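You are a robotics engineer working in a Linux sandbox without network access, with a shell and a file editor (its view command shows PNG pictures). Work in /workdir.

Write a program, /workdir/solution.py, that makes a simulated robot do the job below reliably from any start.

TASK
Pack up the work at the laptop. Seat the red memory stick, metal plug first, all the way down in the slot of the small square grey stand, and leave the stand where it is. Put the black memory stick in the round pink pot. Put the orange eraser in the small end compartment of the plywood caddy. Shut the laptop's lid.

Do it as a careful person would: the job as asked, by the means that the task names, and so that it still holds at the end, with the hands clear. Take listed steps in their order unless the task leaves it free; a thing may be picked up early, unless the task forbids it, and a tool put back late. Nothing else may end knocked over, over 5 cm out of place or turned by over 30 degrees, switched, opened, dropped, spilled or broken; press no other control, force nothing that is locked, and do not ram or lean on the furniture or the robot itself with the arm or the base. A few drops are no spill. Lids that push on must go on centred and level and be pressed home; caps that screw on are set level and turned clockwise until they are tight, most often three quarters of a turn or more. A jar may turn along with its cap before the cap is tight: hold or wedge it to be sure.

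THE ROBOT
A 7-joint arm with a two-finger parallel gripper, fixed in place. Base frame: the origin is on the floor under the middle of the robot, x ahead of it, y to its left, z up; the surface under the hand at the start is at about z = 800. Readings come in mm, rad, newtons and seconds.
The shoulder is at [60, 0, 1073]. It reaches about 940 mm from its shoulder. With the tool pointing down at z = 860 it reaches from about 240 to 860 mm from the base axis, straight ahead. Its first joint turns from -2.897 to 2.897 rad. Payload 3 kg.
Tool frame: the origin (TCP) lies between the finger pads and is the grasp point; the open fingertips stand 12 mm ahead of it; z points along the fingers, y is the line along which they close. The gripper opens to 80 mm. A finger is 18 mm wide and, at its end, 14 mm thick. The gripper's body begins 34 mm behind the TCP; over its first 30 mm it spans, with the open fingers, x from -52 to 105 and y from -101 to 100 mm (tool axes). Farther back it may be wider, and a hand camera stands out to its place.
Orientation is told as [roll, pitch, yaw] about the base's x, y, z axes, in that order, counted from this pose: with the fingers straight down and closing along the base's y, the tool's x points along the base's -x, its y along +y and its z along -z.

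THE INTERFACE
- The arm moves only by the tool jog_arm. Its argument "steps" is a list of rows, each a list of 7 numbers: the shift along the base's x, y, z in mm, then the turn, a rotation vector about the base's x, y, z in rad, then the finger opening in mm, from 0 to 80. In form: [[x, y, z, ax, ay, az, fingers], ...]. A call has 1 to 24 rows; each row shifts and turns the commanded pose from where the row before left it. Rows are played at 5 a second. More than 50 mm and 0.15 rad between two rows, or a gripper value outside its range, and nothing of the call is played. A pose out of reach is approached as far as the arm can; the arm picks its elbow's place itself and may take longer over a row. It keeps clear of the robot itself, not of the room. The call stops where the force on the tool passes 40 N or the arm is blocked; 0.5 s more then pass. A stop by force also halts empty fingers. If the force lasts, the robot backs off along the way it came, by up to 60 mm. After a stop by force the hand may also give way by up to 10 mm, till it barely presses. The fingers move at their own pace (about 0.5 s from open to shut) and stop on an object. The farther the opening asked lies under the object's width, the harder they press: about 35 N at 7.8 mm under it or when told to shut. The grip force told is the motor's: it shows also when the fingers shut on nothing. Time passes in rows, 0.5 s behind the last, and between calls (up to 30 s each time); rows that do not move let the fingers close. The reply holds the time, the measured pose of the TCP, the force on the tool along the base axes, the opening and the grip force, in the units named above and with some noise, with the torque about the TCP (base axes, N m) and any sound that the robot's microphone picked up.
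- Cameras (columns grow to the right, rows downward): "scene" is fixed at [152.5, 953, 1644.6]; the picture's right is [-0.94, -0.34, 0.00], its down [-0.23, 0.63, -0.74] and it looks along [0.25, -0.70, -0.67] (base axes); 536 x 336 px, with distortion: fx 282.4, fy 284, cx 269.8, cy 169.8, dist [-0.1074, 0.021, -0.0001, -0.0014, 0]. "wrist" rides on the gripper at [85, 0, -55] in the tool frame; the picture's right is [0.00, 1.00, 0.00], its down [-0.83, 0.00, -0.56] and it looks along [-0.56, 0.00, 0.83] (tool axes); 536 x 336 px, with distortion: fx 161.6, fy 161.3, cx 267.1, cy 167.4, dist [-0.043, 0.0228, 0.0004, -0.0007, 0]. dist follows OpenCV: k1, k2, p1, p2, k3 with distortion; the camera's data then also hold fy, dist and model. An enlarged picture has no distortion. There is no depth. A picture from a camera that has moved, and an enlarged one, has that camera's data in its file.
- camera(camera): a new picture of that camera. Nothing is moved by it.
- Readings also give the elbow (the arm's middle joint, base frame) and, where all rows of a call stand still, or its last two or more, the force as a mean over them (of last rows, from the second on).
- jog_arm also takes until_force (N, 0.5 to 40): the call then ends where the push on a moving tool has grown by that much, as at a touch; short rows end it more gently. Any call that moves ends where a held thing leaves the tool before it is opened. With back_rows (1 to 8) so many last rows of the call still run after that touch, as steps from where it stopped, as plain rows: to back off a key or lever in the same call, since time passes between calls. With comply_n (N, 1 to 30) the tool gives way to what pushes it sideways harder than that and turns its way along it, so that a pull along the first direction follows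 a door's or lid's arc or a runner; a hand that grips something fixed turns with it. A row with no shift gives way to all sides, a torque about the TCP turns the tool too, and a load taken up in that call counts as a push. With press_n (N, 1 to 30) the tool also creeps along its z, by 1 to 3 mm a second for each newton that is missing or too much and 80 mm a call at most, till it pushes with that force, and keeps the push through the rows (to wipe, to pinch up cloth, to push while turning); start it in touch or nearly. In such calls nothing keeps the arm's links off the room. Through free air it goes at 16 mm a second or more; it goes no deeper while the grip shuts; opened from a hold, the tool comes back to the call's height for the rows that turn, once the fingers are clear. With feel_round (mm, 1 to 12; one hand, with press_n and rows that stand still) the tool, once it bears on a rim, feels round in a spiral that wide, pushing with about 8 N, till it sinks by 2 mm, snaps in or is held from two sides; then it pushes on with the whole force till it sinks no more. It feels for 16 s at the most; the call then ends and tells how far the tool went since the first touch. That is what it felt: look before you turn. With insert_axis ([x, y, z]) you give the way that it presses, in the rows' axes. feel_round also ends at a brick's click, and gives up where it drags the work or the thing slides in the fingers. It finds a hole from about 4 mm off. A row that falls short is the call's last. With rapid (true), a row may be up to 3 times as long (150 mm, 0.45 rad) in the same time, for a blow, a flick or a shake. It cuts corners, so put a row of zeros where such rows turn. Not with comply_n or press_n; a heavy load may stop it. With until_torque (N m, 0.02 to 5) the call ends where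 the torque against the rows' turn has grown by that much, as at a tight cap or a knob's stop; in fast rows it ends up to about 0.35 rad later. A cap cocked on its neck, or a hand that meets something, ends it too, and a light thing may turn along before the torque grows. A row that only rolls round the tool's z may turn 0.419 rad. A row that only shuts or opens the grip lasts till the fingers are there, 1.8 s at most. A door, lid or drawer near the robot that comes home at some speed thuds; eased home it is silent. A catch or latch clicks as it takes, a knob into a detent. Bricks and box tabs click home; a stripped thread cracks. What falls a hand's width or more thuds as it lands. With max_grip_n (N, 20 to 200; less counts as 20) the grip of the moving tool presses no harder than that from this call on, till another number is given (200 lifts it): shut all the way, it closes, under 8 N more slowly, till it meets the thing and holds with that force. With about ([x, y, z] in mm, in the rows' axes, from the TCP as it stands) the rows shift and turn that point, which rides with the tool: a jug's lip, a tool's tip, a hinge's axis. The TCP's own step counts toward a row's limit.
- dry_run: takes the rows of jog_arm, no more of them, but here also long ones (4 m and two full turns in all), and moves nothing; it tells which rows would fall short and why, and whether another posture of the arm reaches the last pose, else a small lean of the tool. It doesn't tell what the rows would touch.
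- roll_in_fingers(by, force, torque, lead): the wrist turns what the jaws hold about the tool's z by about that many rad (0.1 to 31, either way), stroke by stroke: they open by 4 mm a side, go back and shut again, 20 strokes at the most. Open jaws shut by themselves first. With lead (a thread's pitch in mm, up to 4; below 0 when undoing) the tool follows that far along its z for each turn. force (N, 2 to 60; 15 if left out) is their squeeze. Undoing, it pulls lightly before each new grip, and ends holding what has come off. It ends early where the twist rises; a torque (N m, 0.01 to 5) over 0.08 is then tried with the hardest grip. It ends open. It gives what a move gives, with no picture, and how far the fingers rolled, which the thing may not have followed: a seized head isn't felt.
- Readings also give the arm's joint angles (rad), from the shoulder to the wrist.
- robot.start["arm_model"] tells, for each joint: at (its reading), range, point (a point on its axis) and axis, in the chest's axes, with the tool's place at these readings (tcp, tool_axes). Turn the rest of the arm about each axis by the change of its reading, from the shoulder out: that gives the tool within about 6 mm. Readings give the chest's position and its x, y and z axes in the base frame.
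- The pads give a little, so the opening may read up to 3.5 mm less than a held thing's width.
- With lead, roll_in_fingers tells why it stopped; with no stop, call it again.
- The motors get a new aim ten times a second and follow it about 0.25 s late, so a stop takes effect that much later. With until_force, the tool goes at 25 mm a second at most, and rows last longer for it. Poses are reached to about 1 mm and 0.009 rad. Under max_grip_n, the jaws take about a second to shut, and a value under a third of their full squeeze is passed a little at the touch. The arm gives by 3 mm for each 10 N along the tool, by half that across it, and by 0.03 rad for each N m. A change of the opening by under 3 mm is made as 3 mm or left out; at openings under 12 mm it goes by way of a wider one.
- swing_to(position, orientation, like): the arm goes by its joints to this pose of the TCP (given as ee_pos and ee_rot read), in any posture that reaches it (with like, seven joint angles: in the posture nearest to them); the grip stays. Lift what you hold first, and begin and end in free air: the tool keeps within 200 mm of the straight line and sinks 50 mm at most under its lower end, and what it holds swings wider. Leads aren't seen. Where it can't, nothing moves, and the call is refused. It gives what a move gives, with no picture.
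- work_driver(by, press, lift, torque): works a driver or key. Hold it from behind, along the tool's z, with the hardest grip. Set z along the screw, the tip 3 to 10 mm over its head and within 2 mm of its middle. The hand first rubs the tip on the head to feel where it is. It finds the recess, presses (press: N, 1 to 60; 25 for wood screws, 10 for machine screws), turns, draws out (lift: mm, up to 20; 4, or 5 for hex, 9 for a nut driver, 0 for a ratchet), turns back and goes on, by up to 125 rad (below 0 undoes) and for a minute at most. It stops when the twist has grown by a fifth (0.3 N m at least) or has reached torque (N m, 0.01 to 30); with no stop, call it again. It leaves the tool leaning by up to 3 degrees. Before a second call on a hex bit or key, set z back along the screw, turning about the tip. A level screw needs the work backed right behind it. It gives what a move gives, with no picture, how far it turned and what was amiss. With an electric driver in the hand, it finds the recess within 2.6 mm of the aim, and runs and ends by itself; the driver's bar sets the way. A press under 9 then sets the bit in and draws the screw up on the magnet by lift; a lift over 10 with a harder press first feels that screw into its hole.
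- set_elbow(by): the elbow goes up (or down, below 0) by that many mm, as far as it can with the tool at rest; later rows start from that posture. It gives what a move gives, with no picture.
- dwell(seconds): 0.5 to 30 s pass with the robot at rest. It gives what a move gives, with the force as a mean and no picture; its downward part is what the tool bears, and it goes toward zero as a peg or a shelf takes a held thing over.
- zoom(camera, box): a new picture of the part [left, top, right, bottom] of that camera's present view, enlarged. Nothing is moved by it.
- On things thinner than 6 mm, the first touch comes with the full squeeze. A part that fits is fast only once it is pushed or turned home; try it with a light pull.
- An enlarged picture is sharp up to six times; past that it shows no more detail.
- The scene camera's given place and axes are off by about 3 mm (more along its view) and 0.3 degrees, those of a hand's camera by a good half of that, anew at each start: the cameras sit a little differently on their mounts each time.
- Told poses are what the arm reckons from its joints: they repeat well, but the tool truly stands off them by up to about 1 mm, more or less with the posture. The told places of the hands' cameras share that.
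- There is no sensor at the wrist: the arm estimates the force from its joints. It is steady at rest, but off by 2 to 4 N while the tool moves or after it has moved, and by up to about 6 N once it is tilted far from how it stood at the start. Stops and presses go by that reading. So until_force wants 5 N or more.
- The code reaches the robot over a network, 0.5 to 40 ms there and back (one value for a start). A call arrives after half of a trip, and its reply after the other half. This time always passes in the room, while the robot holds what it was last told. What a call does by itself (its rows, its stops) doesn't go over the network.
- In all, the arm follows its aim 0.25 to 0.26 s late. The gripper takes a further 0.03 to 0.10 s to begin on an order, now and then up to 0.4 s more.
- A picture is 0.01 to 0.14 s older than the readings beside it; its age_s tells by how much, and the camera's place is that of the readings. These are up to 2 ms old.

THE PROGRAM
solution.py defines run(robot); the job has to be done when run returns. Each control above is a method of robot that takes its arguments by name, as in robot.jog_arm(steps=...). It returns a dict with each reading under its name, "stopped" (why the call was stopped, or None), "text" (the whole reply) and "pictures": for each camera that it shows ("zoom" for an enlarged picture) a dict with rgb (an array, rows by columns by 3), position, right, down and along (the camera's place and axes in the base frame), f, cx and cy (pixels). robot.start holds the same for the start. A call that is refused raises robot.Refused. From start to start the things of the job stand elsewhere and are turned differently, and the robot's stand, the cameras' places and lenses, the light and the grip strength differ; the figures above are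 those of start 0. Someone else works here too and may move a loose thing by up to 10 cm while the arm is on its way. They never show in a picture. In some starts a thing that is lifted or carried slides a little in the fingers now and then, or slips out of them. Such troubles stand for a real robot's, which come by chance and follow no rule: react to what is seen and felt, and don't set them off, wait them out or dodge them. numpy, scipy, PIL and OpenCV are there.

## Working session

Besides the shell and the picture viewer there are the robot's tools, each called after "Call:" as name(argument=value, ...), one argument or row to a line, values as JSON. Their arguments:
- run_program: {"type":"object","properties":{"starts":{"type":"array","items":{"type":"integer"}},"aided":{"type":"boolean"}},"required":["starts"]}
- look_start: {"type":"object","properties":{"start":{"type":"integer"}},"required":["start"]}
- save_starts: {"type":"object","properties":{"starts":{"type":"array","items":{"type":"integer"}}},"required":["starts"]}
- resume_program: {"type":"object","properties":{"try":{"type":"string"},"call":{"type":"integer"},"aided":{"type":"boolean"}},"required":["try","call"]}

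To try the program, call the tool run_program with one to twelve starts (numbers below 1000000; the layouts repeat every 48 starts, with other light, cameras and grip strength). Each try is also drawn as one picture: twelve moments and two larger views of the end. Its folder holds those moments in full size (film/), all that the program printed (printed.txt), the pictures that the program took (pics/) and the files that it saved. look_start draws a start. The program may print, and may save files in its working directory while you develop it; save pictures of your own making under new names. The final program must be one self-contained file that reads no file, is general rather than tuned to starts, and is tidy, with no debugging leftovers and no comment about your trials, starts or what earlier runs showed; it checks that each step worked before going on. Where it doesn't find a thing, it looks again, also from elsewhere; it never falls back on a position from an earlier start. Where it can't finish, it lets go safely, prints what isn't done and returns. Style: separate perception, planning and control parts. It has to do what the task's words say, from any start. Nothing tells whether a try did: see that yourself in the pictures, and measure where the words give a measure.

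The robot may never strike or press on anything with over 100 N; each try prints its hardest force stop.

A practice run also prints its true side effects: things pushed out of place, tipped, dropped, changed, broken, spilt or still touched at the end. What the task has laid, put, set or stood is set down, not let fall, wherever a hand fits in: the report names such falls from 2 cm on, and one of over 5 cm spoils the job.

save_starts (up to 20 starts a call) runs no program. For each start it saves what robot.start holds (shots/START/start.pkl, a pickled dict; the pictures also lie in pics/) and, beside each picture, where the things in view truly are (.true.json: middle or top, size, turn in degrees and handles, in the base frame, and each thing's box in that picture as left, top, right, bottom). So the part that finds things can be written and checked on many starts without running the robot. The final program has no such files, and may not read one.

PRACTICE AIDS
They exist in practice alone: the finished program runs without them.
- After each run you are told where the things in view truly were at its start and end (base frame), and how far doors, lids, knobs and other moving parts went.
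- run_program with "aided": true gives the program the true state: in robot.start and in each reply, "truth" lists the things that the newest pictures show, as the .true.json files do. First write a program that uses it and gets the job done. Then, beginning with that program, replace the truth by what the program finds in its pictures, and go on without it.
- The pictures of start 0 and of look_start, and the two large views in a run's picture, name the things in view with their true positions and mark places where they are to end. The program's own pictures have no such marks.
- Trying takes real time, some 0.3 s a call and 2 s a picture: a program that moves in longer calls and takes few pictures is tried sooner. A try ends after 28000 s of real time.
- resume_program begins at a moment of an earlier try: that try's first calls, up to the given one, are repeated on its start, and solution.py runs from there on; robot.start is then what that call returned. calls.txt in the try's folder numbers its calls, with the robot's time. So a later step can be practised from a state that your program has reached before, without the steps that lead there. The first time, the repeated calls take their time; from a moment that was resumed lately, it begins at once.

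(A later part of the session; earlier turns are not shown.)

```bash
cd /workdir && sed -n 341,666p src/50_plan.py
```

```text
    """Grasps across a lying thing. The tool leans so that its fingers point towards the thing's end
    `pointing` (+1 or -1), which sticks out; they hold it at the other end, or `forward` of that, with the
    camera on either side."""
    flat = abs(pose.R[2, 2]) > 0.7
    half_height, width = (shape.half[2], 2 * shape.half[1]) if flat else (shape.half[1], 2 * shape.half[2])
    k, end, camera_ahead = grid(np.arange(len(tilts)), pointing, [False, True])
    tilt, cost = rad(tilts)[k], np.broadcast_to(costs, len(tilts))[k]
    along = pose.yaw + np.where(end > 0, 0, np.pi)
    R = turn_z(along) @ turn_y(-tilt) @ turn_z(np.pi * camera_ahead) @ TOOL_DOWN
    rear = np.where(end > 0, shape.holdable[0], -shape.holdable[1])
    inset = np.interp(tilt, rad([0, 12, 25, 50]), [-8.0, -4.0, 4.0, 7.0]) + 0.5 * (half_height - 4) + forward
    floor_gap = 1.5 + 0.3 * (half_height - 4)
    lowest_corner = pose.p + (rear + inset)[:, None] * level(along) + (floor_gap - half_height) * UP
    corner = np.c_[np.where(camera_ahead, -1, 1) * FINGER_HALF_WIDTH, 0 * tilt, FINGER_TIP + 0 * tilt]
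    tools = Pose(lowest_corner - (R @ corner[..., None])[..., 0], R)
    return Grasps(pose, tools, cost, width)


def end_to_end_grasps(shape, pose):
    """Grasps of a lying thing by its two ends, for where the hand has no room across it."""
    tilt, flip = grid(rad([0, -12, 12, -25, 25, -40, 40]), [0, np.pi])
    R = turn_z(pose.yaw + np.pi / 2 + flip) @ turn_y(tilt) @ TOOL_DOWN
    half_height = shape.half[2] if abs(pose.R[2, 2]) > 0.7 else shape.half[1]
    tips = pose.place(shape.middle) + (1.5 - half_height + FINGER_HALF_WIDTH * np.abs(np.sin(tilt)))[:, None] * UP
    tools = Pose(tips - FINGER_TIP * R[..., 2], R)
    return Grasps(pose, tools, 3 + 3 * np.abs(tilt), shape.ends[1] - shape.ends[0])


def open_for(width):
    return min(width + 18, WIDE_OPEN)


def pick_way_out(tools):
    return 45 * unit(UP - 0.6 * tools.R[..., 2])


def plan_pick(scene, shape, grasps, index, near, cost=0.0):
    space = Space(scene, open_for(grasps.width), without=[shape.name])
    tools = grasps.tools[[index]]
    return space.choose(tools, pick_way_out(tools), cost, near, wanted=11, least=3)


@dataclass
class Transfer:
    pick: Reach
    load: Load
    place: Reach

    @property
    def cost(self):
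        return self.pick.cost + self.place.cost


def plan_transfer(scene, shape, families, near, plan_place, good_enough=0.0):
    """Of all grasps in these families, the one for which picking and placing together cost least."""
    picks, best, reason = [], None, NoWay("it has no grasp")
    for grasps in families:
        for index, cost in enumerate(grasps.costs):
            try:
                picks.append((plan_pick(scene, shape, grasps, index, near, cost), grasps.load(shape, index)))
            except NoWay as error:
                reason = error
    for pick, load in sorted(picks, key=lambda option: option[0].cost):
        if best and best.cost <= pick.cost + good_enough:
            break
        try:
            transfer = Transfer(pick, load, plan_place(scene, load, pick.joints))
        except NoWay as error:
            reason = error
            continue
        if best is None or transfer.cost < best.cost:
            best = transfer
    if best is None:
        raise reason
    return best


# ----- setting down on the bench -----

def free_spots(scene, near_to, without, count=14, room=45.0):
    """Points of bare bench in easy reach, well away from everything, with a cost for each."""
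    x, y = grid(np.arange(-300, 700, 25.0), np.arange(-700, 701, 25.0))
    spots = np.c_[x, y, np.full(len(x), TABLE + 5)]
    gap = scene.plan.read(scene.plan.to_covered, spots)
    for box in scene.obstacles(without):
        gap = np.minimum(gap, box.distance(spots))
    from_base = norm(spots[:, :2] - SHOULDER[:2])
    costs = norm(spots[:, :2] - near_to[:2]) / 200 + 4 * shortfall(gap, 2 * room) + ((from_base - 430) / 130) ** 2
    chosen = []
    for k in np.argsort(costs):
        if gap[k] >= room and all(norm(spots[k] - spots[j]) > 45 for j in chosen):
            chosen.append(k)
            if len(chosen) == count:
                break
    if not chosen:
        raise NoWay("there is no free spot on the bench")
    return spots[chosen] - 5 * UP, costs[chosen]


def poses_on_spots(spots, spot_costs, attitude, height):
    """A thing in this attitude, turned every way on each spot; the poses and their costs."""
    k, yaw = grid(np.arange(len(spots)), np.arange(0, 2 * np.pi, np.pi / 8))
    return Pose(spots[k] + height * UP, turn_z(yaw) @ attitude), spot_costs[k]


def plan_stand_up(scene, load, near):
    """Where and how to stand the stick on its plug."""
    name = [load.shape.name]
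    things, costs = poses_on_spots(*free_spots(scene, arm_frames(near)[0].p, name), PLUG_DOWN, load.shape.ends[1])
    space = Space(scene, open_for(load.width), load, without=name)
    return space.choose(things @ load.in_tool.inverse(), 45 * UP, costs, near, wanted=13, least=4, pull=0.25)


def plan_lay_down(scene, load, near):
    """Where and how to lay the thing down so that it is easy to take again with a leaning hand."""
    shape, name = load.shape, [load.shape.name]
    flat = abs(load.in_tool.R[2, 2]) > abs(load.in_tool.R[2, 1])
    attitude = np.eye(3) if flat else turn_x(np.pi / 2)
    if (attitude @ load.in_tool.R.T)[2, 2] > 0:
        attitude = attitude @ turn_x(np.pi)
    if abs(load.in_tool.R[2, 0]) > 0.75:
        raise NoWay("it can't be laid down from this grasp")
    spots = free_spots(scene, arm_frames(near)[0].p, name)
    things, costs = poses_on_spots(*spots, attitude, shape.half[2 if flat else 1])
    lying = Pose.flat(0, 0, 0, 0)
    leaning = lying_grasps(shape, lying, [42], [1]).tools[1] if shape is ERASER else lying_grasps(shape, lying, [29], [1]).tools[0]
    space = Space(scene, open_for(load.width), without=name)
    again = Pose(things.p, turn_z(things.yaw)) @ leaning
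    costs = costs + space.best_postures(again, near, 0.0)[1] + 10 * shortfall(space.hand_clearance(again), 11)
    space = Space(scene, open_for(load.width), load, without=name)
    return space.choose(things @ load.in_tool.inverse(), 45 * UP, costs, near, wanted=11, least=3, pull=0.25)


def plan_relocation(scene, shape, near):
    """Moves a thing that can't be taken well where it lies to a free spot. If need be the jaws come at it askew,
    and turn it as they shut."""
    lying, to_middle = scene.poses[shape.name], (shape.holdable[1] - shape.holdable[0]) / 2 - 1
    for skews in ([0], [-12, 12], [-24, 24]):
        families = []
        for skew in turn_z(rad(skews)):
            pose = Pose(lying.place(shape.middle) - skew @ lying.R @ shape.middle, skew @ lying.R)
            families += [lying_grasps(shape, pose, [0], [1], to_middle), end_to_end_grasps(shape, pose),
                         lying_grasps(shape, pose, [12, 25, 42], costs=2.0)]
        with suppress(NoWay):
            return plan_transfer(scene, shape, families, near, plan_lay_down, good_enough=8)
    raise NoWay(f"the hand can't get at the {shape.name}")


# ----- the stand -----

def upright_grasps(pose):
    """Grasps of a stick that stands on its plug: from above, across its width, leaning either way."""
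    tilt, flip = grid(rad([0, 10, -10, 20, 30, 40]), [0, np.pi])
    R = turn_z(heading(pose.R[:, 1]) + np.pi / 2 + flip) @ turn_y(-tilt) @ TOOL_DOWN
    tools = Pose(pose.p + (10 + 2 * np.abs(np.sin(tilt)))[:, None] * UP - 3.5 * R[..., 2], R)
    return Grasps(pose, tools, 3 * np.abs(tilt), 2 * RED_STICK.half[1])


PLUG_LEAN = rad([5, 12])      # along the slot and across it
SLOT_CORNERS = np.stack(grid([1, -1], [1, -1], [0]), -1)


def corner_first(corner, past, height, lean=1.0):
    """The pose of the plug's tip in the stand's frame when the stick leans so that this corner of it is the lowest.
    That corner is at this height, and so far past the same corner of the slot."""
    along, across = lean * PLUG_LEAN * corner[:2]
    R = turn_x(-across) @ turn_y(along)
    return Pose(corner * (np.r_[SLOT_HALF, 0] + past) + height * UP - R @ (corner * np.r_[RED_STICK.tip, 0]), R)


def plan_seat(scene, load, near):
    """The tool's pose with the stick home in the slot, and the way down to it. The index tells the corner of the
    slot towards which the hand has room to lean."""
    stand, (turned, k) = scene.poses["stand"], grid([0, np.pi], range(len(SLOT_CORNERS)))
    in_stand = seated_stick(Pose.flat(0, 0, 0, 0), turned) @ load.in_tool.inverse()
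    leans = [stand @ corner_first(corner, 0, PLUG_LENGTH) for corner in SLOT_CORNERS[k]]
    leaning = Pose(np.array([lean.p for lean in leans]), np.array([lean.R for lean in leans])) @ in_stand
    space = Space(scene, open_for(load.width), without=[load.shape.name, "stand"])
    gap = space.hand_clearance(leaning) - 2
    costs = np.where(gap > 3, 10 * shortfall(gap, 20) + 0.5 * space.best_postures(leaning, near, 0)[1], np.inf)
    reach = space.choose(stand @ in_stand, 50 * UP, costs, near, wanted=20, least=3)
    return replace(reach, index=k[reach.index])


def plan_push(scene, near):
    """The shut fingertips on top of the seated stick, with the camera facing its broad side."""
    stand = scene.poses["stand"]
    flip, tilt = grid([0, np.pi], rad([0, 15, -15, 30]))
    R = turn_z(stand.yaw + np.pi / 2 + flip) @ turn_y(-tilt) @ TOOL_DOWN
    top = seated_stick(stand).place([RED_STICK.ends[0], 0, 0])
    space = Space(scene, 0, without=[RED_STICK.name, "stand"])
    return space.choose(Pose(top - FINGER_TIP * R[..., 2], R), 32 * UP, 10 * np.abs(tilt), near, wanted=20, pull=0.3)


# ----- the pot and the caddy -----

POT_RELEASE, CADDY_RELEASE = 8.0, 7.0      # how much the jaws open to let go


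def fall_cost(fall):
    return fall / 6 + np.maximum(fall - 15, 0) / 2.5 + np.maximum(fall - 40, 0)


def plan_into_pot(scene, load, near):
    """The stick hangs steeply in the pot, as low as the fingers, which can't follow it in, allow."""
    pot, shape, opening = scene.poses["pot"], load.shape, load.width + POT_RELEASE
    yaw, pitch = grid(np.arange(0, 2 * np.pi, np.pi / 12), rad(np.arange(-80, 81, 5)))
    R = turn_z(yaw) @ turn_y(pitch) @ TOOL_DOWN
    ends = load.in_tool.place([[x, 0, 0] for x in shape.ends])
    tip, tail = ends[np.argsort(-norm(ends))]
    along = R @ unit(tip - tail)
    lowest_finger = (finger_corners(opening) @ R[:, 2].T).min(0)
    lowest_stick = (load.spheres()[:, :3] @ R[:, 2].T).min(0)
    height = np.maximum(POT_HEIGHT + 3 - lowest_finger, POT_FLOOR + 1 - lowest_stick)
    in_pot = (R @ tip - 18 * along) * [1, 1, 0]
    tools = Pose(pot.p - in_pot + height[:, None] * UP, R)
    fall = height + (R @ load.in_tool.place(shape.middle))[:, 2] - POT_HEIGHT / 2
    from_pot = Space(Scene({"pot": pot}), opening).from_boxes(tools.place(HAND_SPHERES[:, :3]), HAND_SPHERES[:, 3])
    costs = fall_cost(fall) + 10 * shortfall(from_pot, 8) + 4 * (1 + along[:, 2])
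    costs[(along[:, 2] > -np.sin(rad(58))) | (from_pot < 3)] = np.inf
    space = Space(scene, opening, without=[shape.name, "pot"])
    return space.choose(tools, 58 * UP, costs, near, wanted=12, least=3, pull=0.15)


def plan_into_caddy(scene, load, near):
    """Searches the tool's poses for one that holds the eraser low in the end compartment, clear of the walls."""
    caddy = scene.poses["caddy"]
    space = Space(scene, load.width + CADDY_RELEASE, load, without=[load.shape.name], horizon=12.0)
    (x0, y0), (x1, y1) = COMPARTMENT
    outward = level(heading(caddy.place([x1, 0, 0]) - SHOULDER))
    middle, corners = load.in_tool.place(load.shape.middle), load.spheres()[:, :3]

    def candidates(values):
        x, y, lift, yaw, lean_x, lean_y, out_x, out_y = values.T
        lean = Rotation.from_rotvec(np.c_[lean_x, lean_y, 0 * x]).as_matrix()
        R = lean @ turn_z(yaw) @ TOOL_DOWN
        above_lowest = (R @ middle)[:, 2] - (corners @ R[:, 2].T).min(0)
        centre = caddy.place(np.c_[x, y, CADDY_FLOOR + lift + above_lowest])
        tools = Pose(centre - R @ middle, R)
        rise = np.maximum(CADDY_HEIGHT + 14 - CADDY_FLOOR - lift, 20)
        ways_out = rise[:, None] * np.c_[out_x, out_y, np.ones(len(x))]
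        fall = np.maximum(lift, lift + above_lowest - load.shape.half[2] - 8)
        return tools, ways_out, fall_cost(fall)

    def score(values):
        tools, ways_out, costs = candidates(values)
        gap = np.min([space.hand_clearance(tools.shifted(s * ways_out)) for s in (0, 0.15, 0.35, 0.6, 0.85, 1)], 0)
        stretch = np.max([stretched(tools.shifted(s * ways_out)) for s in (0, 1)], 0)
        return costs + 10 * shortfall(gap, 9) + 2 * np.maximum(4 - gap, 0) + np.maximum(stretch - 700, 0) ** 2 / 50

    low = np.array([x0 + 10, y0 + 10, 1.5, -np.inf, -1.2, -1.2, -0.9, -0.9])
    high = np.array([x1 - 10, y1 - 10, 45, np.inf, 1.2, 1.2, 0.9, 0.9])
    lean = rad(22) * np.cross(outward, UP)[:2]
    elites = []
    for yaw in caddy.yaw + np.arange(4) * np.pi / 2:
        mean = np.r_[(x0 + x1) / 2, 0, 14, yaw, lean, 0, 0]
        spread = np.diag(np.square([10, 22, 12, 0.35, 0.3, 0.3, 0.15, 0.15]))
        for generation in range(14):
            values = np.clip(RANDOM.multivariate_normal(mean, spread, 130), low, high)
            scores = score(values)
            elite = values[np.argsort(scores)[:20]]
            spread = 0.4 * spread + 0.6 * (elite - mean).T @ (elite - mean) / len(elite)
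            mean = elite.mean(0)
            if generation == 5 and scores.min() > 45:
                break
        elites.append(elite)
    return space.choose(*candidates(np.vstack(elites)), near, wanted=9, least=2.5, pull=0.1)


def stretched(tools):
    """The least distance from the shoulder to the wrist with the tool in these poses."""
    z = tools.R[..., 2]
    span = tools.p - TOOL_LENGTH * z - SHOULDER
    along = dot(span, z)
    return np.hypot(along, norm(span - along[..., None] * z) - WRIST_OFFSET)


# ----- the lid -----

LID_RUN_UP = rad(4)


def lid_arc(laptop, side, flip, hook, angles):
    """Poses in which the shut fingers draw the lid down. While it is steep they lie slanted over its edge, which
    also holds the laptop down on the bench; later their tips press on its back."""
    tilt, overlap = np.interp(angles, rad([10, 55]), [0, hook]), np.interp(angles, rad([0, 55, 100]), [30, 19, 13])
    edge = lid_frame(laptop, angles).place([[LAPTOP_DEPTH, side, -LID_BACK]])[:, 0]
    corner = edge - overlap[:, None] * lid_frame(laptop, np.minimum(angles, np.pi / 2 - tilt)).R[..., 0]
    R = laptop.R @ turn_y(-tilt) @ TOOL_DOWN
    return Pose(corner - R @ [FINGER_HALF_WIDTH, 0, FINGER_TIP], R @ turn_z(flip))


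def plan_shut_lid(scene, near):
    """The Reach behind the lid's edge, and the poses from there to the shut lid."""
    angles = np.r_[np.arange(scene.lid_angle + LID_RUN_UP, rad(5), -rad(2)), rad([4, 3, 2.5, 2, 0])]
    side, flip, hook = grid([0, 35, -35, 70, -70], [0, np.pi], rad([38, 28]))
    arcs = [lid_arc(scene.poses["laptop"], *way, angles) for way in zip(side, flip, hook)]
    costs, beside = np.abs(side) / 50 + 15 * (hook.max() - hook), Space(scene, 0, without=["laptop"])
    for k, arc in enumerate(arcs):
        gap, posture_costs = beside.hand_clearance(arc[::-4]).min(), beside.best_postures(arc[::-12], near, 0)[1]
        costs[k] += 10 * shortfall(gap, 25) + (posture_costs.mean() if gap > 5 else np.inf)
    starts = Pose(np.array([arc.p[0] for arc in arcs]), np.array([arc.R[0] for arc in arcs]))
    reach = Space(scene, 0).choose(starts, 50 * UP, costs, near, wanted=6, least=3)
    return reach, arcs[reach.index]


# ----- whole transfers -----

def plan_red_upright(scene, near):
    grasps = lying_grasps(RED_STICK, scene.poses[RED_STICK.name], [24, 29, 44, 47], [1])
    return plan_transfer(scene, RED_STICK, [grasps], near, plan_stand_up, good_enough=5)


def plan_red_into_stand(scene, near):
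    return plan_transfer(scene, RED_STICK, [upright_grasps(scene.poses[RED_STICK.name])], near, plan_seat)


def plan_black_into_pot(scene, near):
    pose = scene.poses[BLACK_STICK.name]
    grasps = upright_grasps(pose) if is_upright(pose) else lying_grasps(BLACK_STICK, pose, [0, 12, 24, 29, 44], [1])
    return plan_transfer(scene, BLACK_STICK, [grasps], near, plan_into_pot, good_enough=5)


def plan_eraser_into_caddy(scene, near):
    grasps = lying_grasps(ERASER, scene.poses[ERASER.name], [42, 25], costs=[0, 1.5])
    return plan_transfer(scene, ERASER, [grasps], near, plan_into_caddy, good_enough=13)
```

```bash
cd /workdir && cat src/60_arm.py src/61_hand.py src/62_scout.py
```

```text
# ======================================================================================
# Control
# ======================================================================================

class Arm:
    """The robot's controls. It keeps track of the commanded pose, from which all rows are counted."""
    ROWS_IN_CALL, TURN_IN_ROW = 24, 0.1

    def __init__(self, robot):
        self.robot = robot
        self._read(robot.start)
        self.aim, self.opening = self.tool, self.width
        first = self.picture("wrist")
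        self.lens, self.camera_offset, self.wood = Lens.of(first), np.zeros(3), wood_colour([first])

    def _read(self, reply):
        attitude = Rotation.from_euler("xyz", reply["ee_rot"]).as_matrix() @ TOOL_DOWN
        self.tool = Pose(np.array(reply["ee_pos"], float), attitude)
        self.joints = np.array(reply["joint angles"], float)
        self.width = float(reply["width"])

    def _call(self, control, **arguments):
        try:
            reply = getattr(self.robot, control)(**arguments)
        except self.robot.Refused as refusal:
            raise NoWay(f"the robot refused to move ({refusal})")
        if "ee_pos" in reply:
            self._read(reply)
        return reply

    def follow(self, path, **options):
        """Plays one row for each pose of the path. Tells whether the tool got to its end."""
        for begin in range(0, len(path.p), self.ROWS_IN_CALL):
            part = path[begin:begin + self.ROWS_IN_CALL]
            places, attitudes = np.vstack([self.aim.p, part.p]), np.concatenate([self.aim.R[None], part.R])
            turns = rotvec(attitudes[1:] @ np.swapaxes(attitudes[:-1], 1, 2))
            rows = np.c_[np.diff(places, axis=0), turns, np.full(len(turns), self.opening)]
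            reply = self._call("jog_arm", steps=rows.tolist(), **options)
            if reply["stopped"]:
                on_line = "on the row's line" in reply["stopped"]
                self.aim = nearest_on(Pose(places, attitudes), self.tool.p) if on_line else self.tool
                return False
            self.aim = part[-1]
        return True

    def line(self, goal, step=15.0, **options):
        """Goes straight to a pose. Tells whether the tool got there."""
        distance, angle = self.aim.gap(goal)
        rows = int(np.ceil(max(distance / step, angle / self.TURN_IN_ROW, 1)))
        return self.follow(self.aim.towards(goal, np.arange(1, rows + 1) / rows), **options)

    def shift(self, by, step=15.0, **options):
        return self.line(self.aim.shifted(by), step, **options)

    def rest(self, rows=2):
        self.follow(self.aim.towards(self.aim, np.zeros(rows)))

    def set_opening(self, opening):
        if abs(opening - self.opening) > 0.5:
            self.opening = float(opening)
            self.rest(3)

    def swing(self, joints):
        """Goes to a nearby posture, by rows if a swing is refused. Tells whether the arm got there."""
        tool, _ = arm_frames(joints)
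        angles = Rotation.from_matrix(tool.R @ TOOL_DOWN).as_euler("xyz")
        try:
            reply = self._call("swing_to", position=tool.p.tolist(), orientation=angles.tolist(), like=joints.tolist())
        except NoWay:
            way = np.linspace(self.joints, joints, 2 + int(np.abs(joints - self.joints).sum() / 0.045))
            return self.follow(arm_frames(way[1:])[0]) and np.abs(self.joints - joints).max() < 0.35
        self.aim = self.tool if reply["stopped"] else tool
        return not reply["stopped"]

    def picture(self, camera):
        return self._call("camera", camera=camera)["pictures"][camera]

    def calibrate(self, shots):
        """Learns the hand camera's offset and colours from wide pictures, each with the fingers' opening."""
        self.wood = wood_colour([picture for picture, _ in shots])
        offsets = [camera_offset(View(*shot)) for shot in shots if shot[1] > WIDE_OPEN / 2]
        self.camera_offset = np.median(offsets or [self.camera_offset], 0)

    def view(self, picture, opening):
        return View(picture, opening, self.camera_offset, self.wood)

    def photo(self):
        return self.view(self.picture("wrist"), self.width)

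    def close_up(self, point, radius):
        """An enlarged picture from the hand's camera that shows this much round a point."""
        box = self.lens.window((self.tool @ CAMERA_IN_TOOL).local(point), radius)
        return self.view(self._call("zoom", camera="wrist", box=box.tolist())["pictures"]["zoom"], self.width)


def nearest_on(path, point):
    """The pose on a path that lies nearest to a point."""
    steps = np.diff(path.p, axis=0)
    shares = np.clip(dot(point - path.p[:-1], steps) / np.maximum(dot(steps, steps), 1e-9), 0, 1)
    k = norm(path.p[:-1] + shares[:, None] * steps - point).argmin()
    return path[k].towards(path[k + 1], shares[k:k + 1])[0]


class Hand:
    """Takes the tool through the scene, picks things up and lets go of them, and knows what it holds."""

    def __init__(self, arm, scene):
        self.arm, self.scene, self.load = arm, scene, None

    def space(self):
        return Space(self.scene, self.arm.width, self.load)

    def check_hold(self):
        """Notes the loss of a thing that has slipped out."""
        if self.load and self.arm.width < self.load.width - 5:
            name, self.load = self.load.shape.name, None
            self.scene.leads[name] = [self.arm.tool.p]
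            raise Setback(f"the {name} slipped out of the fingers")

    def travel(self, reach):
        """Goes to where the straight way into a pose begins."""
        for joints in in_short_legs([self.arm.joints] + self.space().route(self.arm.joints, reach.joints)):
            arrived = self.arm.swing(joints)
            self.check_hold()
            if not arrived:
                self.scene.barred.append(joints)
                raise NoWay("the arm didn't get through")

    def move_in(self, reach, slack, short_by=0.0):
        """Goes feelingly down the straight way into a pose. A touch within the slack of its end counts as arrival,
        and is told by False."""
        goal = reach.tool.shifted(short_by * UP)
        arrived = self.arm.line(goal, step=6, until_force=8)
        self.check_hold()
        if not arrived and norm(self.arm.tool.p - goal.p) > slack:
            self.move_out(reach)
            raise NoWay("the hand met something on its way in")
        return arrived

    def move_out(self, reach):
        """Leaves by the way in, wherever along it the tool has got."""
        way = unit(reach.way_out)
        rest = (reach.entry.p - self.arm.aim.p) @ way
        if not self.arm.shift(rest * way, step=8, until_force=12):
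            self.arm.line(reach.entry, step=4)
        self.check_hold()

    def take(self, reach, load):
        """From the beginning of the way in: grips a thing and lifts it."""
        if not self.move_in(reach, slack=3.5):
            self.arm.shift(1.2 * UP)
        self.arm.set_opening(0)
        if not -3.5 < self.arm.width - load.width < 2:
            self.arm.set_opening(open_for(load.width))
            self.move_out(reach)
            raise NoWay(f"the jaws didn't close on the {load.shape.name}")
        self.load = load
        del self.scene.poses[load.shape.name]
        self.arm.line(reach.entry)
        self.check_hold()

    def let_go(self, reach, opening):
        """Eases the jaws open and leaves. Tells the pose in which the thing was let go."""
        pose = self.arm.tool @ self.load.in_tool
        self.scene.leads[self.load.shape.name], self.load = [pose.p], None
        self.arm.set_opening(min(self.arm.width + 3, opening))
        self.arm.set_opening(opening)
        self.move_out(reach)
        return pose

    def set_down(self, reach):
        """Lowers the load until the bench bears it, and lets go."""
        name = self.load.shape.name
        self.travel(reach)
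        if self.move_in(reach, slack=8, short_by=6):
            self.arm.shift(-16 * UP, step=1, until_force=5)
        self.check_hold()
        self.scene.put(name, self.let_go(reach, open_for(self.load.width)))

    def get_empty(self):
        """Sets down whatever is held on a free spot of the bench."""
        self.check_hold()
        if self.load:
            held_by_its_end = abs(self.load.in_tool.R[2, 0]) > 0.75 and self.load.shape is not ERASER
            plan = plan_stand_up if held_by_its_end else plan_lay_down
            self.set_down(plan(self.scene, self.load, self.arm.joints))

    def give_up_load(self):
        """The last resort: lowers the load where the hand is, until something bears it, and lets go."""
        above = self.arm.aim
        self.arm.shift((TABLE - above.p[2]) * UP, step=5, until_force=5)
        self.arm.set_opening(min(self.arm.width + 10, WIDE_OPEN))
        self.scene.leads[self.load.shape.name], self.load = [self.arm.tool.p], None
        self.arm.line(above, until_force=12)


class Scout:
    """Moves the hand's camera about to find things, and keeps the scene up to date."""
    # For each loose thing the height of its middle, the radius to take in, the camera's distances and its slants.
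    LOOKS = {"caddy": (50, 160, [320, 370], (14, 26, 0, 38)), "pot": (25, 50, [200, 240], (0, 12, 24, 36))}
    SMALL_LOOK = (8, 45, [200, 240], (0, 12, 24, 36))
    SWEEP = ((0, 55), (-32, 0), (5, 0), (42, 0))      # azimuth from the bench's direction, and pitch, in degrees

    def __init__(self, hand):
        self.hand, self.arm, self.scene = hand, hand.arm, hand.scene
        self.doubted, self.trusted = set(), set()
        self.overview, self.mapped = [], set()

    # ----- the room -----

    def sweep(self, direction):
        """Pictures of the wall and the bench, with their openings: an empty hand takes each with its fingers open
        and shut, so that they hide nothing."""
        shots = []
        for azimuth, pitch in rad(self.SWEEP):
            with suppress(NoWay):
                self.hand.travel(plan_survey(self.hand.space(), direction + azimuth, self.arm.joints, pitch))
            openings = [WIDE_OPEN, 0] if self.arm.opening > WIDE_OPEN / 2 else [0, WIDE_OPEN]
            for opening in [self.arm.opening] if self.hand.load else openings:
                self.arm.set_opening(opening)
                shots.append((self.arm.picture("wrist"), self.arm.width))
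        return shots

    def survey(self):
        """Finds the bench, the laptop and every loose thing that shows, and maps what else is in the way."""
        bench = find_bench([View(self.arm.picture("scene")), self.arm.photo()])
        first = bench.yaw if bench else 0.0
        direction, laptop = first, None
        for next_try in rad([50, -50, 0]):
            shots = self.sweep(direction)
            self.arm.calibrate(shots)
            self.overview = [self.arm.view(*shot) for shot in shots]
            bench = find_bench(self.overview)
            laptop = spot_laptop(self.overview, bench) if bench else None
            if laptop and abs(wrap(bench.yaw - direction)) < rad(15):
                break
            direction = bench.yaw if laptop else first + next_try
        if laptop is None:
            raise NotFound("the bench with the laptop was not found")
        self.scene.poses.update(bench=bench, laptop=laptop)
        self._map()
        self.scene.leads = {name: likely_spots(self.overview, name, bench) for name in SPOT_MARKS}
        for name in ("laptop", "caddy", "pot", "stand", "eraser", "black stick", "red stick"):
            with suppress(NoWay):
                self.inspect_laptop() if name == "laptop" else self.inspect(name, far_and_wide=False)
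        self._map()

    def _map(self):
        """Maps as clutter whatever the overview shows besides the things found so far."""
        scene = self.scene
        scene.wall_fittings, self.mapped = [], self.mapped | set(scene.poses)
        scene.plan, scene.wall_fittings = map_bench(self.overview, scene), map_wall(self.overview, scene)

    # ----- loose things -----

    def look_at(self, point, radius, distances, slants):
        ring = point + radius * level(np.arange(8) * np.pi / 4)
        headings = heading(point - SHOULDER) + rad([0, -70, 70])
        self.hand.travel(plan_look(self.hand.space(), ring, distances, slants, headings, self.arm.joints))
        return self.arm.close_up(point, 1.1 * radius + 18)

    def _whereabouts(self, name, far_and_wide):
        """Points at which to look for a thing: where it is expected, then what ever wider searches turn up."""
        bench = self.scene.poses["bench"]
        for lead in self.scene.leads.get(name, []):
            yield lead
            spots = likely_spots([self.arm.photo()], name, bench)
            yield from sorted(spots, key=lambda spot: norm(spot - lead))[:2]
        if far_and_wide:
            for aside in rad([0, 18]):
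                views = [self.arm.view(*shot) for shot in self.sweep(bench.yaw + aside)]
                yield from likely_spots(views, name, bench, 4)
            yield from likely_spots([View(self.arm.picture("scene"))], name, bench, 2)

    def inspect(self, name, far_and_wide=True):
        """Finds a loose thing exactly, from close by."""
        height, radius, distances, slants = self.LOOKS.get(name, self.SMALL_LOOK)
        before, tried = self.scene.poses.get(name), []
        for point in self._whereabouts(name, far_and_wide):
            point = np.r_[point[:2], TABLE + height]
            again = sum(norm(point - other) < 20 for other in tried)
            tried.append(point)
            if again >= len(slants):
                continue
            try:
                view = self.look_at(point, radius, distances, np.roll(slants, -2 * again - again // 2))
            except NoWay:
                continue
            pose = find_loose(view, name, point, 0.8 * radius, self.scene)
            if pose:
                unmoved = before and norm(before.p - pose.p) < 3
                self.trusted = self.trusted | {name} if unmoved and name in self.doubted else self.trusted - {name}
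                self.doubted.discard(name)
                self.scene.put(name, pose)
                if far_and_wide and name not in self.mapped:
                    self._map()
                return pose
        raise NotFound(f"the {name} was not found")

    def confirms(self, name):
        """A last look from where the hand is: does the thing still lie where it was found? One that was doubted
        before, and then found unmoved, is trusted this once."""
        pose, (height, radius, *_) = self.scene.poses[name], self.LOOKS.get(name, self.SMALL_LOOK)
        view = self.arm.close_up(np.r_[pose.p[:2], max(pose.p[2], TABLE + height)], radius + 5)
        if is_still_at(view, name, pose) or name in self.trusted:
            self.trusted.discard(name)
            return True
        self.doubted.add(name)
        return False

    def sees_inside(self, name, container, point, radius, shows_thing):
        """Looks down into a container, from several sides if need be, for a thing that has left the hand near it."""
        released = name in self.mapped and name not in self.scene.poses
        if not released or norm((self.scene.leads[name][0] - self.scene.poses[container].place(point))[:2]) > 120:
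            return False
        for slants in ((0, 12), (14, 0), (24, 12)):
            pose = self.scene.poses[container]
            if shows_thing(self.look_at(pose.place(point), radius, [200, 240], slants), pose):
                return True
            self.inspect(container)
        return False

    # ----- the laptop -----

    def inspect_laptop(self):
        """Measures the laptop's pose and its lid's angle."""
        laptop = self.scene.poses["laptop"]
        lid_edge = lid_frame(laptop, self.scene.lid_angle).place(np.stack(grid([LAPTOP_DEPTH], LAPTOP_SIDES, [0]), -1))
        outline = np.vstack([laptop_base_box(laptop).corners()[1::2], lid_edge])
        from_front = laptop.yaw + rad([0, -20, 20, -40, 40])
        for slants in ((20, 28, 12, 36), (36, 44), (12, 0)):
            self.hand.travel(plan_look(self.hand.space(), outline, [400, 460, 520], slants, from_front, self.arm.joints))
            view = self.arm.photo()
            pose = fit_laptop(view, spot_laptop([view], self.scene.poses["bench"]) or laptop)
            if pose:
                self.scene.poses["laptop"], self.scene.lid_angle = pose, find_lid_angle(view, pose)
                return
        raise NotFound("the laptop was not found")
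```

```bash
cd /workdir && cat src/63_seat.py src/70_job.py; cat dev/sum.py dev/mk.py dev/truth.py dev/dbg.py
```

```text
class Seater:
    """Puts the red stick's plug into the slot. The arm doesn't place as finely as the slot asks, so the stick is
    leaned: one corner of its plug dips into the slot, is drawn against the slot's corner, and guides the rest in."""
    INSETS = (1.4, 1.9, 0.9) * 2      # how far inside the slot's corner the plug's is aimed, try by try
    ENTERED, HOME = 1.3, 10.6

    def __init__(self, hand):
        self.hand, self.arm, self.scene = hand, hand.arm, hand.scene

    def insert(self, reach):
        """From above the stand, with the stick in the hand; it ends with the hand empty, above the stand again."""
        try:
            top = self._feel_top(reach)
            for inset in self.INSETS:
                self._lean_in(SLOT_CORNERS[reach.index], inset)
                if top - self.arm.tool.p[2] > self.ENTERED:
                    break
            else:
                raise NoWay("the plug doesn't go into the slot")
        except Setback:
            self.hand.move_out(reach)
            raise
        self._push_in(top)
        self.hand.let_go(reach, open_for(self.hand.load.width))
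        self.scene.put(RED_STICK.name, seated_stick(self.scene.poses["stand"]))

    def _feel_top(self, reach):
        """Rests the plug on the stand just beyond the slot, as the camera sees it. Tells the tool's height there."""
        stand = self.scene.poses["stand"]
        beyond = -9 * stand.R[:, 1] * np.sign(stand.R[:, 1] @ reach.tool.R[:, 0])
        above = reach.tool.shifted(beyond + (PLUG_LENGTH + 9) * UP)
        free = self.arm.line(above, step=8, until_force=8) and self.arm.shift(-18 * UP, step=1, until_force=6)
        self.hand.check_hold()
        if free:
            raise NoWay("the stand is not under the plug")
        return self.arm.tool.p[2]

    def _lean_in(self, corner, inset):
        """From a touch on the stand's top, one try at the slot; it ends with the plug resting, in the slot or not."""
        stand = self.scene.poses["stand"]
        sight = sight_plug(self.arm.close_up(stand.p, 36), stand, self.hand.load.in_tool)
        if sight is None:
            raise NoWay("the stand is not where it was")
        stand, tip = sight
        self.scene.put("stand", Pose.flat(*stand.p[:2], TABLE + STAND_HEIGHT, stand.yaw))
        tool_in_tip = Pose.flat(*tip.p, stand.yaw + wrap(tip.yaw - stand.yaw, np.pi)).inverse() @ self.arm.aim

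        def go(past, height, lean=1.0, **options):
            """Tells the height that the corner got to."""
            goal = stand @ corner_first(corner, past, height, lean) @ tool_in_tip
            self.arm.line(goal, **options)
            return height + self.arm.aim.p[2] - goal.p[2]

        self.arm.shift(4 * UP)
        go(-inset, 3, step=4)
        height = go(-inset, -2, step=1, until_force=6)
        go(0.7, height - 0.1, step=1)
        height = go(1.1, min(height - 0.3, -2), step=0.7, until_force=7)
        go(0.7, height, lean=0, step=1)
        self.arm.shift(-6 * UP, step=1, until_force=6)
        self.hand.check_hold()

    def _push_in(self, top):
        """Pushes harder and harder until the plug has gone all the way."""
        for force in (15, 24, 32):
            self.arm.shift((top - PLUG_LENGTH - 4 - self.arm.aim.p[2]) * UP, step=1, until_force=force)
            if top - self.arm.tool.p[2] > self.HOME:
                return

    def _depth_seen(self):
        """How deep the plug is in, or None if the picture doesn't tell."""
        near = self.scene.poses["stand"].p
        view = self.arm.close_up(near + 10 * UP, 46)
        stand = find_plugged_stand(view, near, 30)
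        if stand is None:
            return None
        self.scene.put("stand", stand)
        self.scene.put(RED_STICK.name, seated_stick(stand))
        return plug_depth(view, stand)

    def is_home(self):
        """A look from where the hand has let go."""
        return (self._depth_seen() or 0) > self.HOME

    def press_home(self):
        """Presses on a stick that stands over the slot until it is all the way down. Tells False if it hasn't entered."""
        reach = plan_push(self.scene, self.arm.joints)
        self.arm.set_opening(0)
        self.hand.travel(reach)
        planned_for, depth = self.scene.poses["stand"], self._depth_seen()
        if depth is not None and not self.ENTERED < depth < self.HOME:
            return depth >= self.HOME
        reach = replace(reach, tool=reach.tool.shifted(self.scene.poses["stand"].p - planned_for.p))
        for force, enough in ((28, self.HOME), (36, self.HOME - 0.9)):
            self.arm.line(reach.entry)
            self.arm.line(reach.tool.shifted(-(2 + force * ARM_GIVE) * UP), step=1.5, until_force=force)
            depth_felt = PLUG_LENGTH - (self.arm.tool.p[2] - reach.tool.p[2])
            self.hand.move_out(reach)
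            if depth_felt > PLUG_LENGTH + 3:
                raise NoWay("the red stick is not under the fingers")
            if (self._depth_seen() or depth_felt) > enough:
                return True
        raise NoWay("the red stick doesn't go all the way down")


# ======================================================================================
# The job
# ======================================================================================

class Job:
    """Each step looks at how things stand and does what is next; it tells True once it has seen its result."""
    ROUNDS = 16

    def __init__(self, robot):
        self.arm, self.scene = Arm(robot), Scene()
        self.hand = Hand(self.arm, self.scene)
        self.scout, self.seater = Scout(self.hand), Seater(self.hand)
        self.relocated = set()

    def run(self):
        """Tells what is not done, and why."""
        steps = {"the red stick is not seated in its stand": self.seat_red_stick,
                 "the black stick is not in the pot": self.put_black_stick,
                 "the eraser is not in the caddy's end compartment": self.put_eraser,
                 "the laptop's lid is not shut": self.shut_lid}
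        try:
            self.scout.survey()
        except NoWay as reason:
            return [f"{what}: {reason}" for what in steps]
        reasons = {what: self.persist(step) for what, step in steps.items()}
        return [f"{what}: {reason}" for what, reason in reasons.items() if reason]

    def persist(self, step):
        """Repeats a step until it is done. Tells why it isn't, or None."""
        reasons = ["its result was not seen"]
        for _ in range(self.ROUNDS):
            try:
                if step():
                    return None
            except (Setback, ValueError, IndexError) as reason:
                reasons.append(str(reason))
                self.free_hand()
                if reasons.count(reasons[-1]) >= {NotFound: 2, NoWay: 5}.get(type(reason), 8):
                    break
        return reasons[-1]

    def free_hand(self):
        for _ in range(3):
            with suppress(Setback):
                return self.hand.get_empty()
        if self.hand.load:
            with suppress(Setback):
                self.hand.give_up_load()

    # ----- carrying -----

    def pick(self, transfer):
        name = transfer.load.shape.name
        self.arm.set_opening(open_for(transfer.load.width))
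        self.hand.travel(transfer.pick)
        if not self.scout.confirms(name):
            raise Setback(f"the {name} has been moved")
        self.hand.take(transfer.pick, transfer.load)

    def pick_for(self, shape, plan, fair_cost):
        """Picks a thing up for a transfer, and tells the place planned. If it lies badly for that, it is only
        moved to a better spot, and None is told."""
        transfer = relocation = None
        with suppress(NoWay):
            transfer = plan(self.scene, self.arm.joints)
        if transfer is None or (transfer.cost > fair_cost and shape.name not in self.relocated):
            with suppress(NoWay):
                relocation = plan_relocation(self.scene, shape, self.arm.joints)
        if transfer is None and relocation is None:
            raise NoWay(f"the hand can't get at the {shape.name}")
        self.pick(relocation or transfer)
        if relocation:
            self.hand.set_down(relocation.place)
            self.relocated.add(shape.name)
            return None
        return transfer.place

    def bring_to(self, name, place, plan_place):
        """Carries the load to above a thing, following that thing if it has been moved. Tells the place."""
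        for _ in range(4):
            self.hand.travel(place)
            if self.scout.confirms(name):
                return place
            self.scout.inspect(name)
            place = plan_place(self.scene, self.hand.load, self.arm.joints)
        raise NoWay(f"the {name} doesn't stay in its place")

    def put_into(self, container, shape, plan, plan_place, fair_cost, extra_opening):
        self.scout.inspect(container)
        self.scout.inspect(shape.name)
        place = self.pick_for(shape, plan, fair_cost)
        if place:
            place = self.bring_to(container, place, plan_place)
            self.hand.move_in(place, slack=10)
            self.hand.let_go(place, self.hand.load.width + extra_opening)

    # ----- the steps -----

    def seat_red_stick(self):
        stick = self.scout.inspect(RED_STICK.name)
        if not is_upright(stick):
            place = self.pick_for(RED_STICK, plan_red_upright, 22)
            if place:
                self.hand.set_down(place)
            return False
        stand = self.scout.inspect("stand")
        if norm((stick.p - stand.p)[:2]) < 6 and self.seater.press_home():
            return True
        transfer = plan_red_into_stand(self.scene, self.arm.joints)
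        self.pick(transfer)
        self.seater.insert(self.bring_to("stand", transfer.place, plan_seat))
        return self.seater.is_home() or self.seater.press_home()

    def put_black_stick(self):
        if self.scout.sees_inside(BLACK_STICK.name, "pot", POT_HEIGHT * UP, 45, stick_in_pot):
            return True
        self.put_into("pot", BLACK_STICK, plan_black_into_pot, plan_into_pot, 22, POT_RELEASE)
        return False

    def put_eraser(self):
        mouth = np.r_[np.mean(COMPARTMENT, 0), CADDY_HEIGHT]
        if self.scout.sees_inside(ERASER.name, "caddy", mouth, 65, eraser_in_caddy):
            return True
        self.put_into("caddy", ERASER, plan_eraser_into_caddy, plan_into_caddy, 20, CADDY_RELEASE)
        return False

    def shut_lid(self):
        self.scout.inspect_laptop()
        reach, arc = plan_shut_lid(self.scene, self.arm.joints)
        self.arm.set_opening(0)
        self.hand.travel(reach)
        self.hand.move_in(reach, slack=3)
        swept = self.arm.follow(arc[:-1])
        if swept:
            self.arm.line(arc[-1].shifted(-8 * UP), step=0.7, until_force=14)
            self.scene.lid_angle = 0.0
        pressed_down = swept and self.arm.tool.p[2] - arc[-1].p[2] < 3.5
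        self.arm.shift(60 * UP)
        self.scout.inspect_laptop()
        return pressed_down and self.scene.lid_angle < rad(8)


def run(robot):
    undone = Job(robot).run()
    print("Not done: " + "; ".join(undone) if undone else "The job is done.")
import sys,glob,re,ast
for r in sorted(glob.glob(f'/workdir/runs/{sys.argv[1]}_*'),key=lambda r:int(r.split('start')[-1])):
    L=open(r+'/log.txt').read().splitlines();o=[];n=sum('sank' in l for l in L)
    for l in L:
        m=re.search(r'inspect_(\w*) err (\[.*\]) (\S+)',l)
        if m:
            e=ast.literal_eval(m[2]);lim={'caddy':5,'laptop_':5,'pot':3}.get(m[1],2.6)
            if sum(x*x for x in e)**.5>lim or abs(float(m[3]))>2.2 or ('lid' in l and float(l.split()[-1]) not in (97,98,99,100,101,102,103) and 'shut_lid DONE' not in L[L.index(l)+1]): o.append(l)
        elif re.search(r'cost (\d+)\+(\d+)',l):
            a,b=map(int,re.search(r'cost (\d+)\+(\d+)',l).groups());z=int(l.split()[-1])
            if a+b>19 or 'reloc' in l or z>45: o.append(l)
        elif 'depth_seen' in l:
            if l.endswith('None') or float(l.split()[-1])<10.4: o.append(l)
        elif not re.search(r'lean_in|DONE|let go|entered|heard snap|pushed 1[01]|bench \(|END \[\]|inspect_\w* at ',l): o.append(l)
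    print('==',r.split('/')[-1],'tries',n,L[-1] if 'END []' in L[-1] else 'FAILED')
    for l in o[:int(sys.argv[2]) if len(sys.argv)>2 else 14]: print('  ',l[:170])
    if len(o)>14: print('   ...',len(o))
import sys; sys.path.insert(0,'/workdir/dev')
from lib import *
open('/workdir/solution.py','w').write(source(sys.argv[1:]))
def truth_scene(things,scene=None):
    """Scene from the practice truth (development only)."""
    scene=scene or Scene();T={t['name']:t for t in things};P=scene.poses
    for n,sh in (('red memory stick',RED_STICK),('memory stick',BLACK_STICK)):
        if n in T:
            t=T[n];R=turn_z(rad(t['yaw']+90))@(np.eye(3) if t['tilt']>45 else PLUG_DOWN)
            P[sh.name]=Pose(np.array(t['centre'])-R@sh.middle,R)
    if 'eraser' in T:
        t=T['eraser'];R=turn_z(rad(t['yaw']));P['eraser']=Pose(np.array(t['centre'])-R@ERASER.middle,R)
    for n,k,z in (('memory stick stand','stand',816),('printed pot','pot',800),('plywood caddy','caddy',800)):
        if n in T: P[k]=Pose.flat(*T[n]['centre'][:2],z,rad(T[n]['yaw']))
    if 'laptop lid' in T:
        L=T['laptop lid'];P['laptop']=Pose.flat(*L['pivot'],np.arctan2(-L['axis'][0],L['axis'][1]));scene.lid_angle=rad(L['now'])
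        P['bench']=P['laptop']@Pose.flat(385,0,-12,0)
        if scene.plan is None:
            scene.wall_fittings=[Box.spanning(P['laptop'],(319,376,98),(385,466,196))]+[Box.spanning(P['bench'],(-d,575,a),(0,2000,b)) for a,_,b,d in WALL_BANDS[1:]]
            o=np.array([-500.,-900]);x,y=np.meshgrid(o[0]+5*np.arange(340),o[1]+5*np.arange(420),indexing='ij')
            u,v,_=np.moveaxis(P['laptop'].local(np.stack([x,y,0*x],-1)),-1,0)
            flat=((abs(u-36)<120)&(abs(v-442)<123))|((abs(u-50)<120)&(abs(v-820)<123));low=((abs(u+3)<50)&(abs(v-617)<35))
            tall=(u>175)&(v>570)&(u<385)
            D=lambda m:5*ndimage.distance_transform_edt(~m)
            scene.plan=FloorPlan(o,5.,D(flat|low|tall|(u<-337)|(u>385)),[(D(low),838.),(D(tall),905.),(D((v<-450)&(u>-250)),1400.)])
    return scene

# ---- development only: logging round the real program ----
import pickle,time,traceback,sys
LOG=open('log.txt','w');D=type('D',(),dict(T={},clock=0,n=0,calls=0,job=None,pic=None))
def say(*a): LOG.write(f'[{D.clock:.0f}|{D.calls}] '+' '.join(str(np.round(x,2).tolist()) if isinstance(x,(np.ndarray,float)) else str(x) for x in a)+'\n');LOG.flush()
TN={'red stick':'red memory stick','black stick':'memory stick','stand':'memory stick stand','pot':'printed pot','caddy':'plywood caddy'}
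def note(r):
    D.clock=r.get('clock',D.clock);t=r.get('truth')
    for x in (t['things'] if isinstance(t,dict) else t or []):
        o=D.T.get(x['name'])
        if o and norm(np.array(o['centre'])-x['centre'])>6 and x['name'] not in D.busy and 'lid' not in x['name'] and 'lead' not in x['name'] and 'pliers' not in x['name']: say('MOVED',x['name'],o['centre'],x['centre'])
        D.T[x['name']]=x
D.busy=set()
def patch(cls,name):
    def deco(f):
        old=getattr(cls,name) if cls else globals()[name]
        def new(*a,**k): return f(old,*a,**k)
        setattr(cls,name,new) if cls else globals().__setitem__(name,new)
    return deco
@patch(Arm,'_call')
def _(old,self,control,**kw):
    q0=self.joints
    try: r=old(self,control,**kw)
    except NoWay as e: say('REFUSED',control,self.joints,np.array(kw.get('like',0)),np.array(kw.get('position',0)),e);raise
    D.calls+=1
    if D.job and D.job.hand.load: D.busy.add(TN.get(D.job.hand.load.shape.name,'eraser'))
    note(r)
    if r.get('stopped') and 'as much as was asked' not in r['stopped']: say('STOP',control,r['stopped'][:110],r.get('ft_force'),q0,self.joints,np.array(kw.get('like',0)))
    for l in r.get('text','').splitlines():
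        if 'leant' in l: say('LEANT',l,self.joints)
    if r.get('heard'): say('heard',r['heard'])
    if control in('camera','zoom'):
        f=sys._getframe(2);names=[]
        while f and len(names)<9: names.append(f);f=f.f_back
        fr=[f for f in names if f.f_code.co_name not in('picture','photo','close_up','look_at','new','_','<listcomp>')][0]
        tag=fr.f_code.co_name.strip('_')+'_'+str(fr.f_locals.get('name',fr.f_locals.get('container',''))).split(' ')[0];D.n+=1;l=D.job and D.job.hand.load
        D.pic=f'v{D.n:03d}_{tag}'
        d=dict(pic=list(r['pictures'].values())[0],width=self.width if kw['camera']=='wrist' else None,load=l and (l.shape.name,l.in_tool.p,l.in_tool.R,l.width),
               poses=D.job and {n:(p.p,p.R) for n,p in D.job.scene.poses.items()})
        d['offset']=getattr(self,'camera_offset',np.zeros(3))*(kw['camera']=='wrist')
        if D.T: d['truth']=dict(D.T)
        pickle.dump(d,open(D.pic+'.pkl','wb'))
    return r
def err(name,pose):
    if not D.T or pose is None: return '' if pose is None else f'at {pose.p.round().tolist()} {np.degrees(pose.yaw):.0f}'
    t=truth_scene(list(D.T.values())).poses.get(name)
    if t is None: return 'no truth'
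    k=1 if name in SHAPES else 0
    a=np.degrees(wrap(heading(pose.R[:,k])-heading(t.R[:,k]),np.pi if name=='stand' or is_upright(t) and k else 2*np.pi))
    return f'err {(pose.p-t.p).round(1).tolist()} {0 if name=="pot" else a:.1f}'
@patch(None,'find_loose')
def _(old,view,name,*a):
    p=old(view,name,*a);say(D.pic,'NONE' if p is None else err(name,p));return p
@patch(None,'is_still_at')
def _(old,view,name,*a):
    p=old(view,name,*a);p or say(D.pic,'DOUBT');return p
@patch(None,'find_bench')
def _(old,v):
    p=old(v);say('bench',p and (round(np.degrees(p.yaw),1),round(norm(p.p[:2]))));return p
@patch(None,'find_lid_angle')
def _(old,v,l):
    a=old(v,l);say(D.pic,err('laptop',l),'lid',np.degrees(a));return a
@patch(None,'sight_plug')
def _(old,v,*a):
    r=old(v,*a);arm=D.job.arm
    say(D.pic,r and r[0].local(r[1].p)[:2]*np.sign(r[0].local(v.camera.p)[1]),r and np.degrees(wrap(r[1].yaw-r[0].yaw,np.pi)),'z',arm.tool.p[2],'lag',r and (r[0].R.T@(arm.tool.p-arm.aim.p))[:2]*np.sign(r[0].local(v.camera.p)[1]));return r
@patch(Seater,'_push_in')
def _(old,self,top):
    st=self.scene.poses['stand'];arm=self.arm
    say('entered',top-arm.tool.p[2],'lag',(st.R.T@(arm.tool.p-arm.aim.p))[:2]*np.sign(st.R[:,1]@arm.tool.R[:,0]));r=old(self,top);say('pushed',top-self.arm.tool.p[2],r);return r
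@patch(None,'plug_depth')
def _(old,*a):
    r=old(*a);say(D.pic,r);return r
@patch(Seater,'_lean_in')
def _(old,self,corner,*k):
    z=self.arm.tool.p[2];old(self,corner,*k);say('lean_in',corner,'sank',z-self.arm.tool.p[2])
for n in ('plan_red_upright','plan_red_into_stand','plan_black_into_pot','plan_eraser_into_caddy','plan_relocation'):
    @patch(None,n)
    def _(old,*a,n=n):
        try: t=old(*a)
        except NoWay as e: say(n,'NOWAY',e);raise
        th=t.place.tool@t.load.in_tool
        say(n,'cost %.0f+%.0f gaps %.0f %.0f mid z %.0f'%(t.pick.cost,t.place.cost,t.pick.clearance,t.place.clearance,th.place(t.load.shape.middle)[2]-800));return t
@patch(Hand,'move_in')
def _(old,self,reach,*a,**k):
    r=old(self,reach,*a,**k);r or say('touch at',self.arm.tool.p-reach.tool.p);return r
@patch(Hand,'let_go')
def _(old,self,reach,*a):
    say('let go',self.load.shape.name,self.arm.tool.p-reach.tool.p);return old(self,reach,*a)
@patch(Scout,'inspect')
def _(old,self,name,*a,**k):
    try: return old(self,name,*a,**k)
    finally: D.busy.discard(TN.get(name,name))
for n in ('seat_red_stick','put_black_stick','put_eraser','shut_lid'):
    @patch(Job,n)
    def _(old,self,n=n):
        try: r=old(self)
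        except Exception as e: say(n,'NOWAY',e,'' if isinstance(e,Setback) else traceback.format_exc());raise
        r and say(n,'DONE');return r
def run(robot):
    note(robot.start);D.job=Job(robot);t=time.process_time()
    try: undone=MAIN(D.job)
    except Exception: say(traceback.format_exc());raise
    say('END',undone,'cpu',time.process_time()-t);print(undone or 'done')
MAIN=Job.run
```

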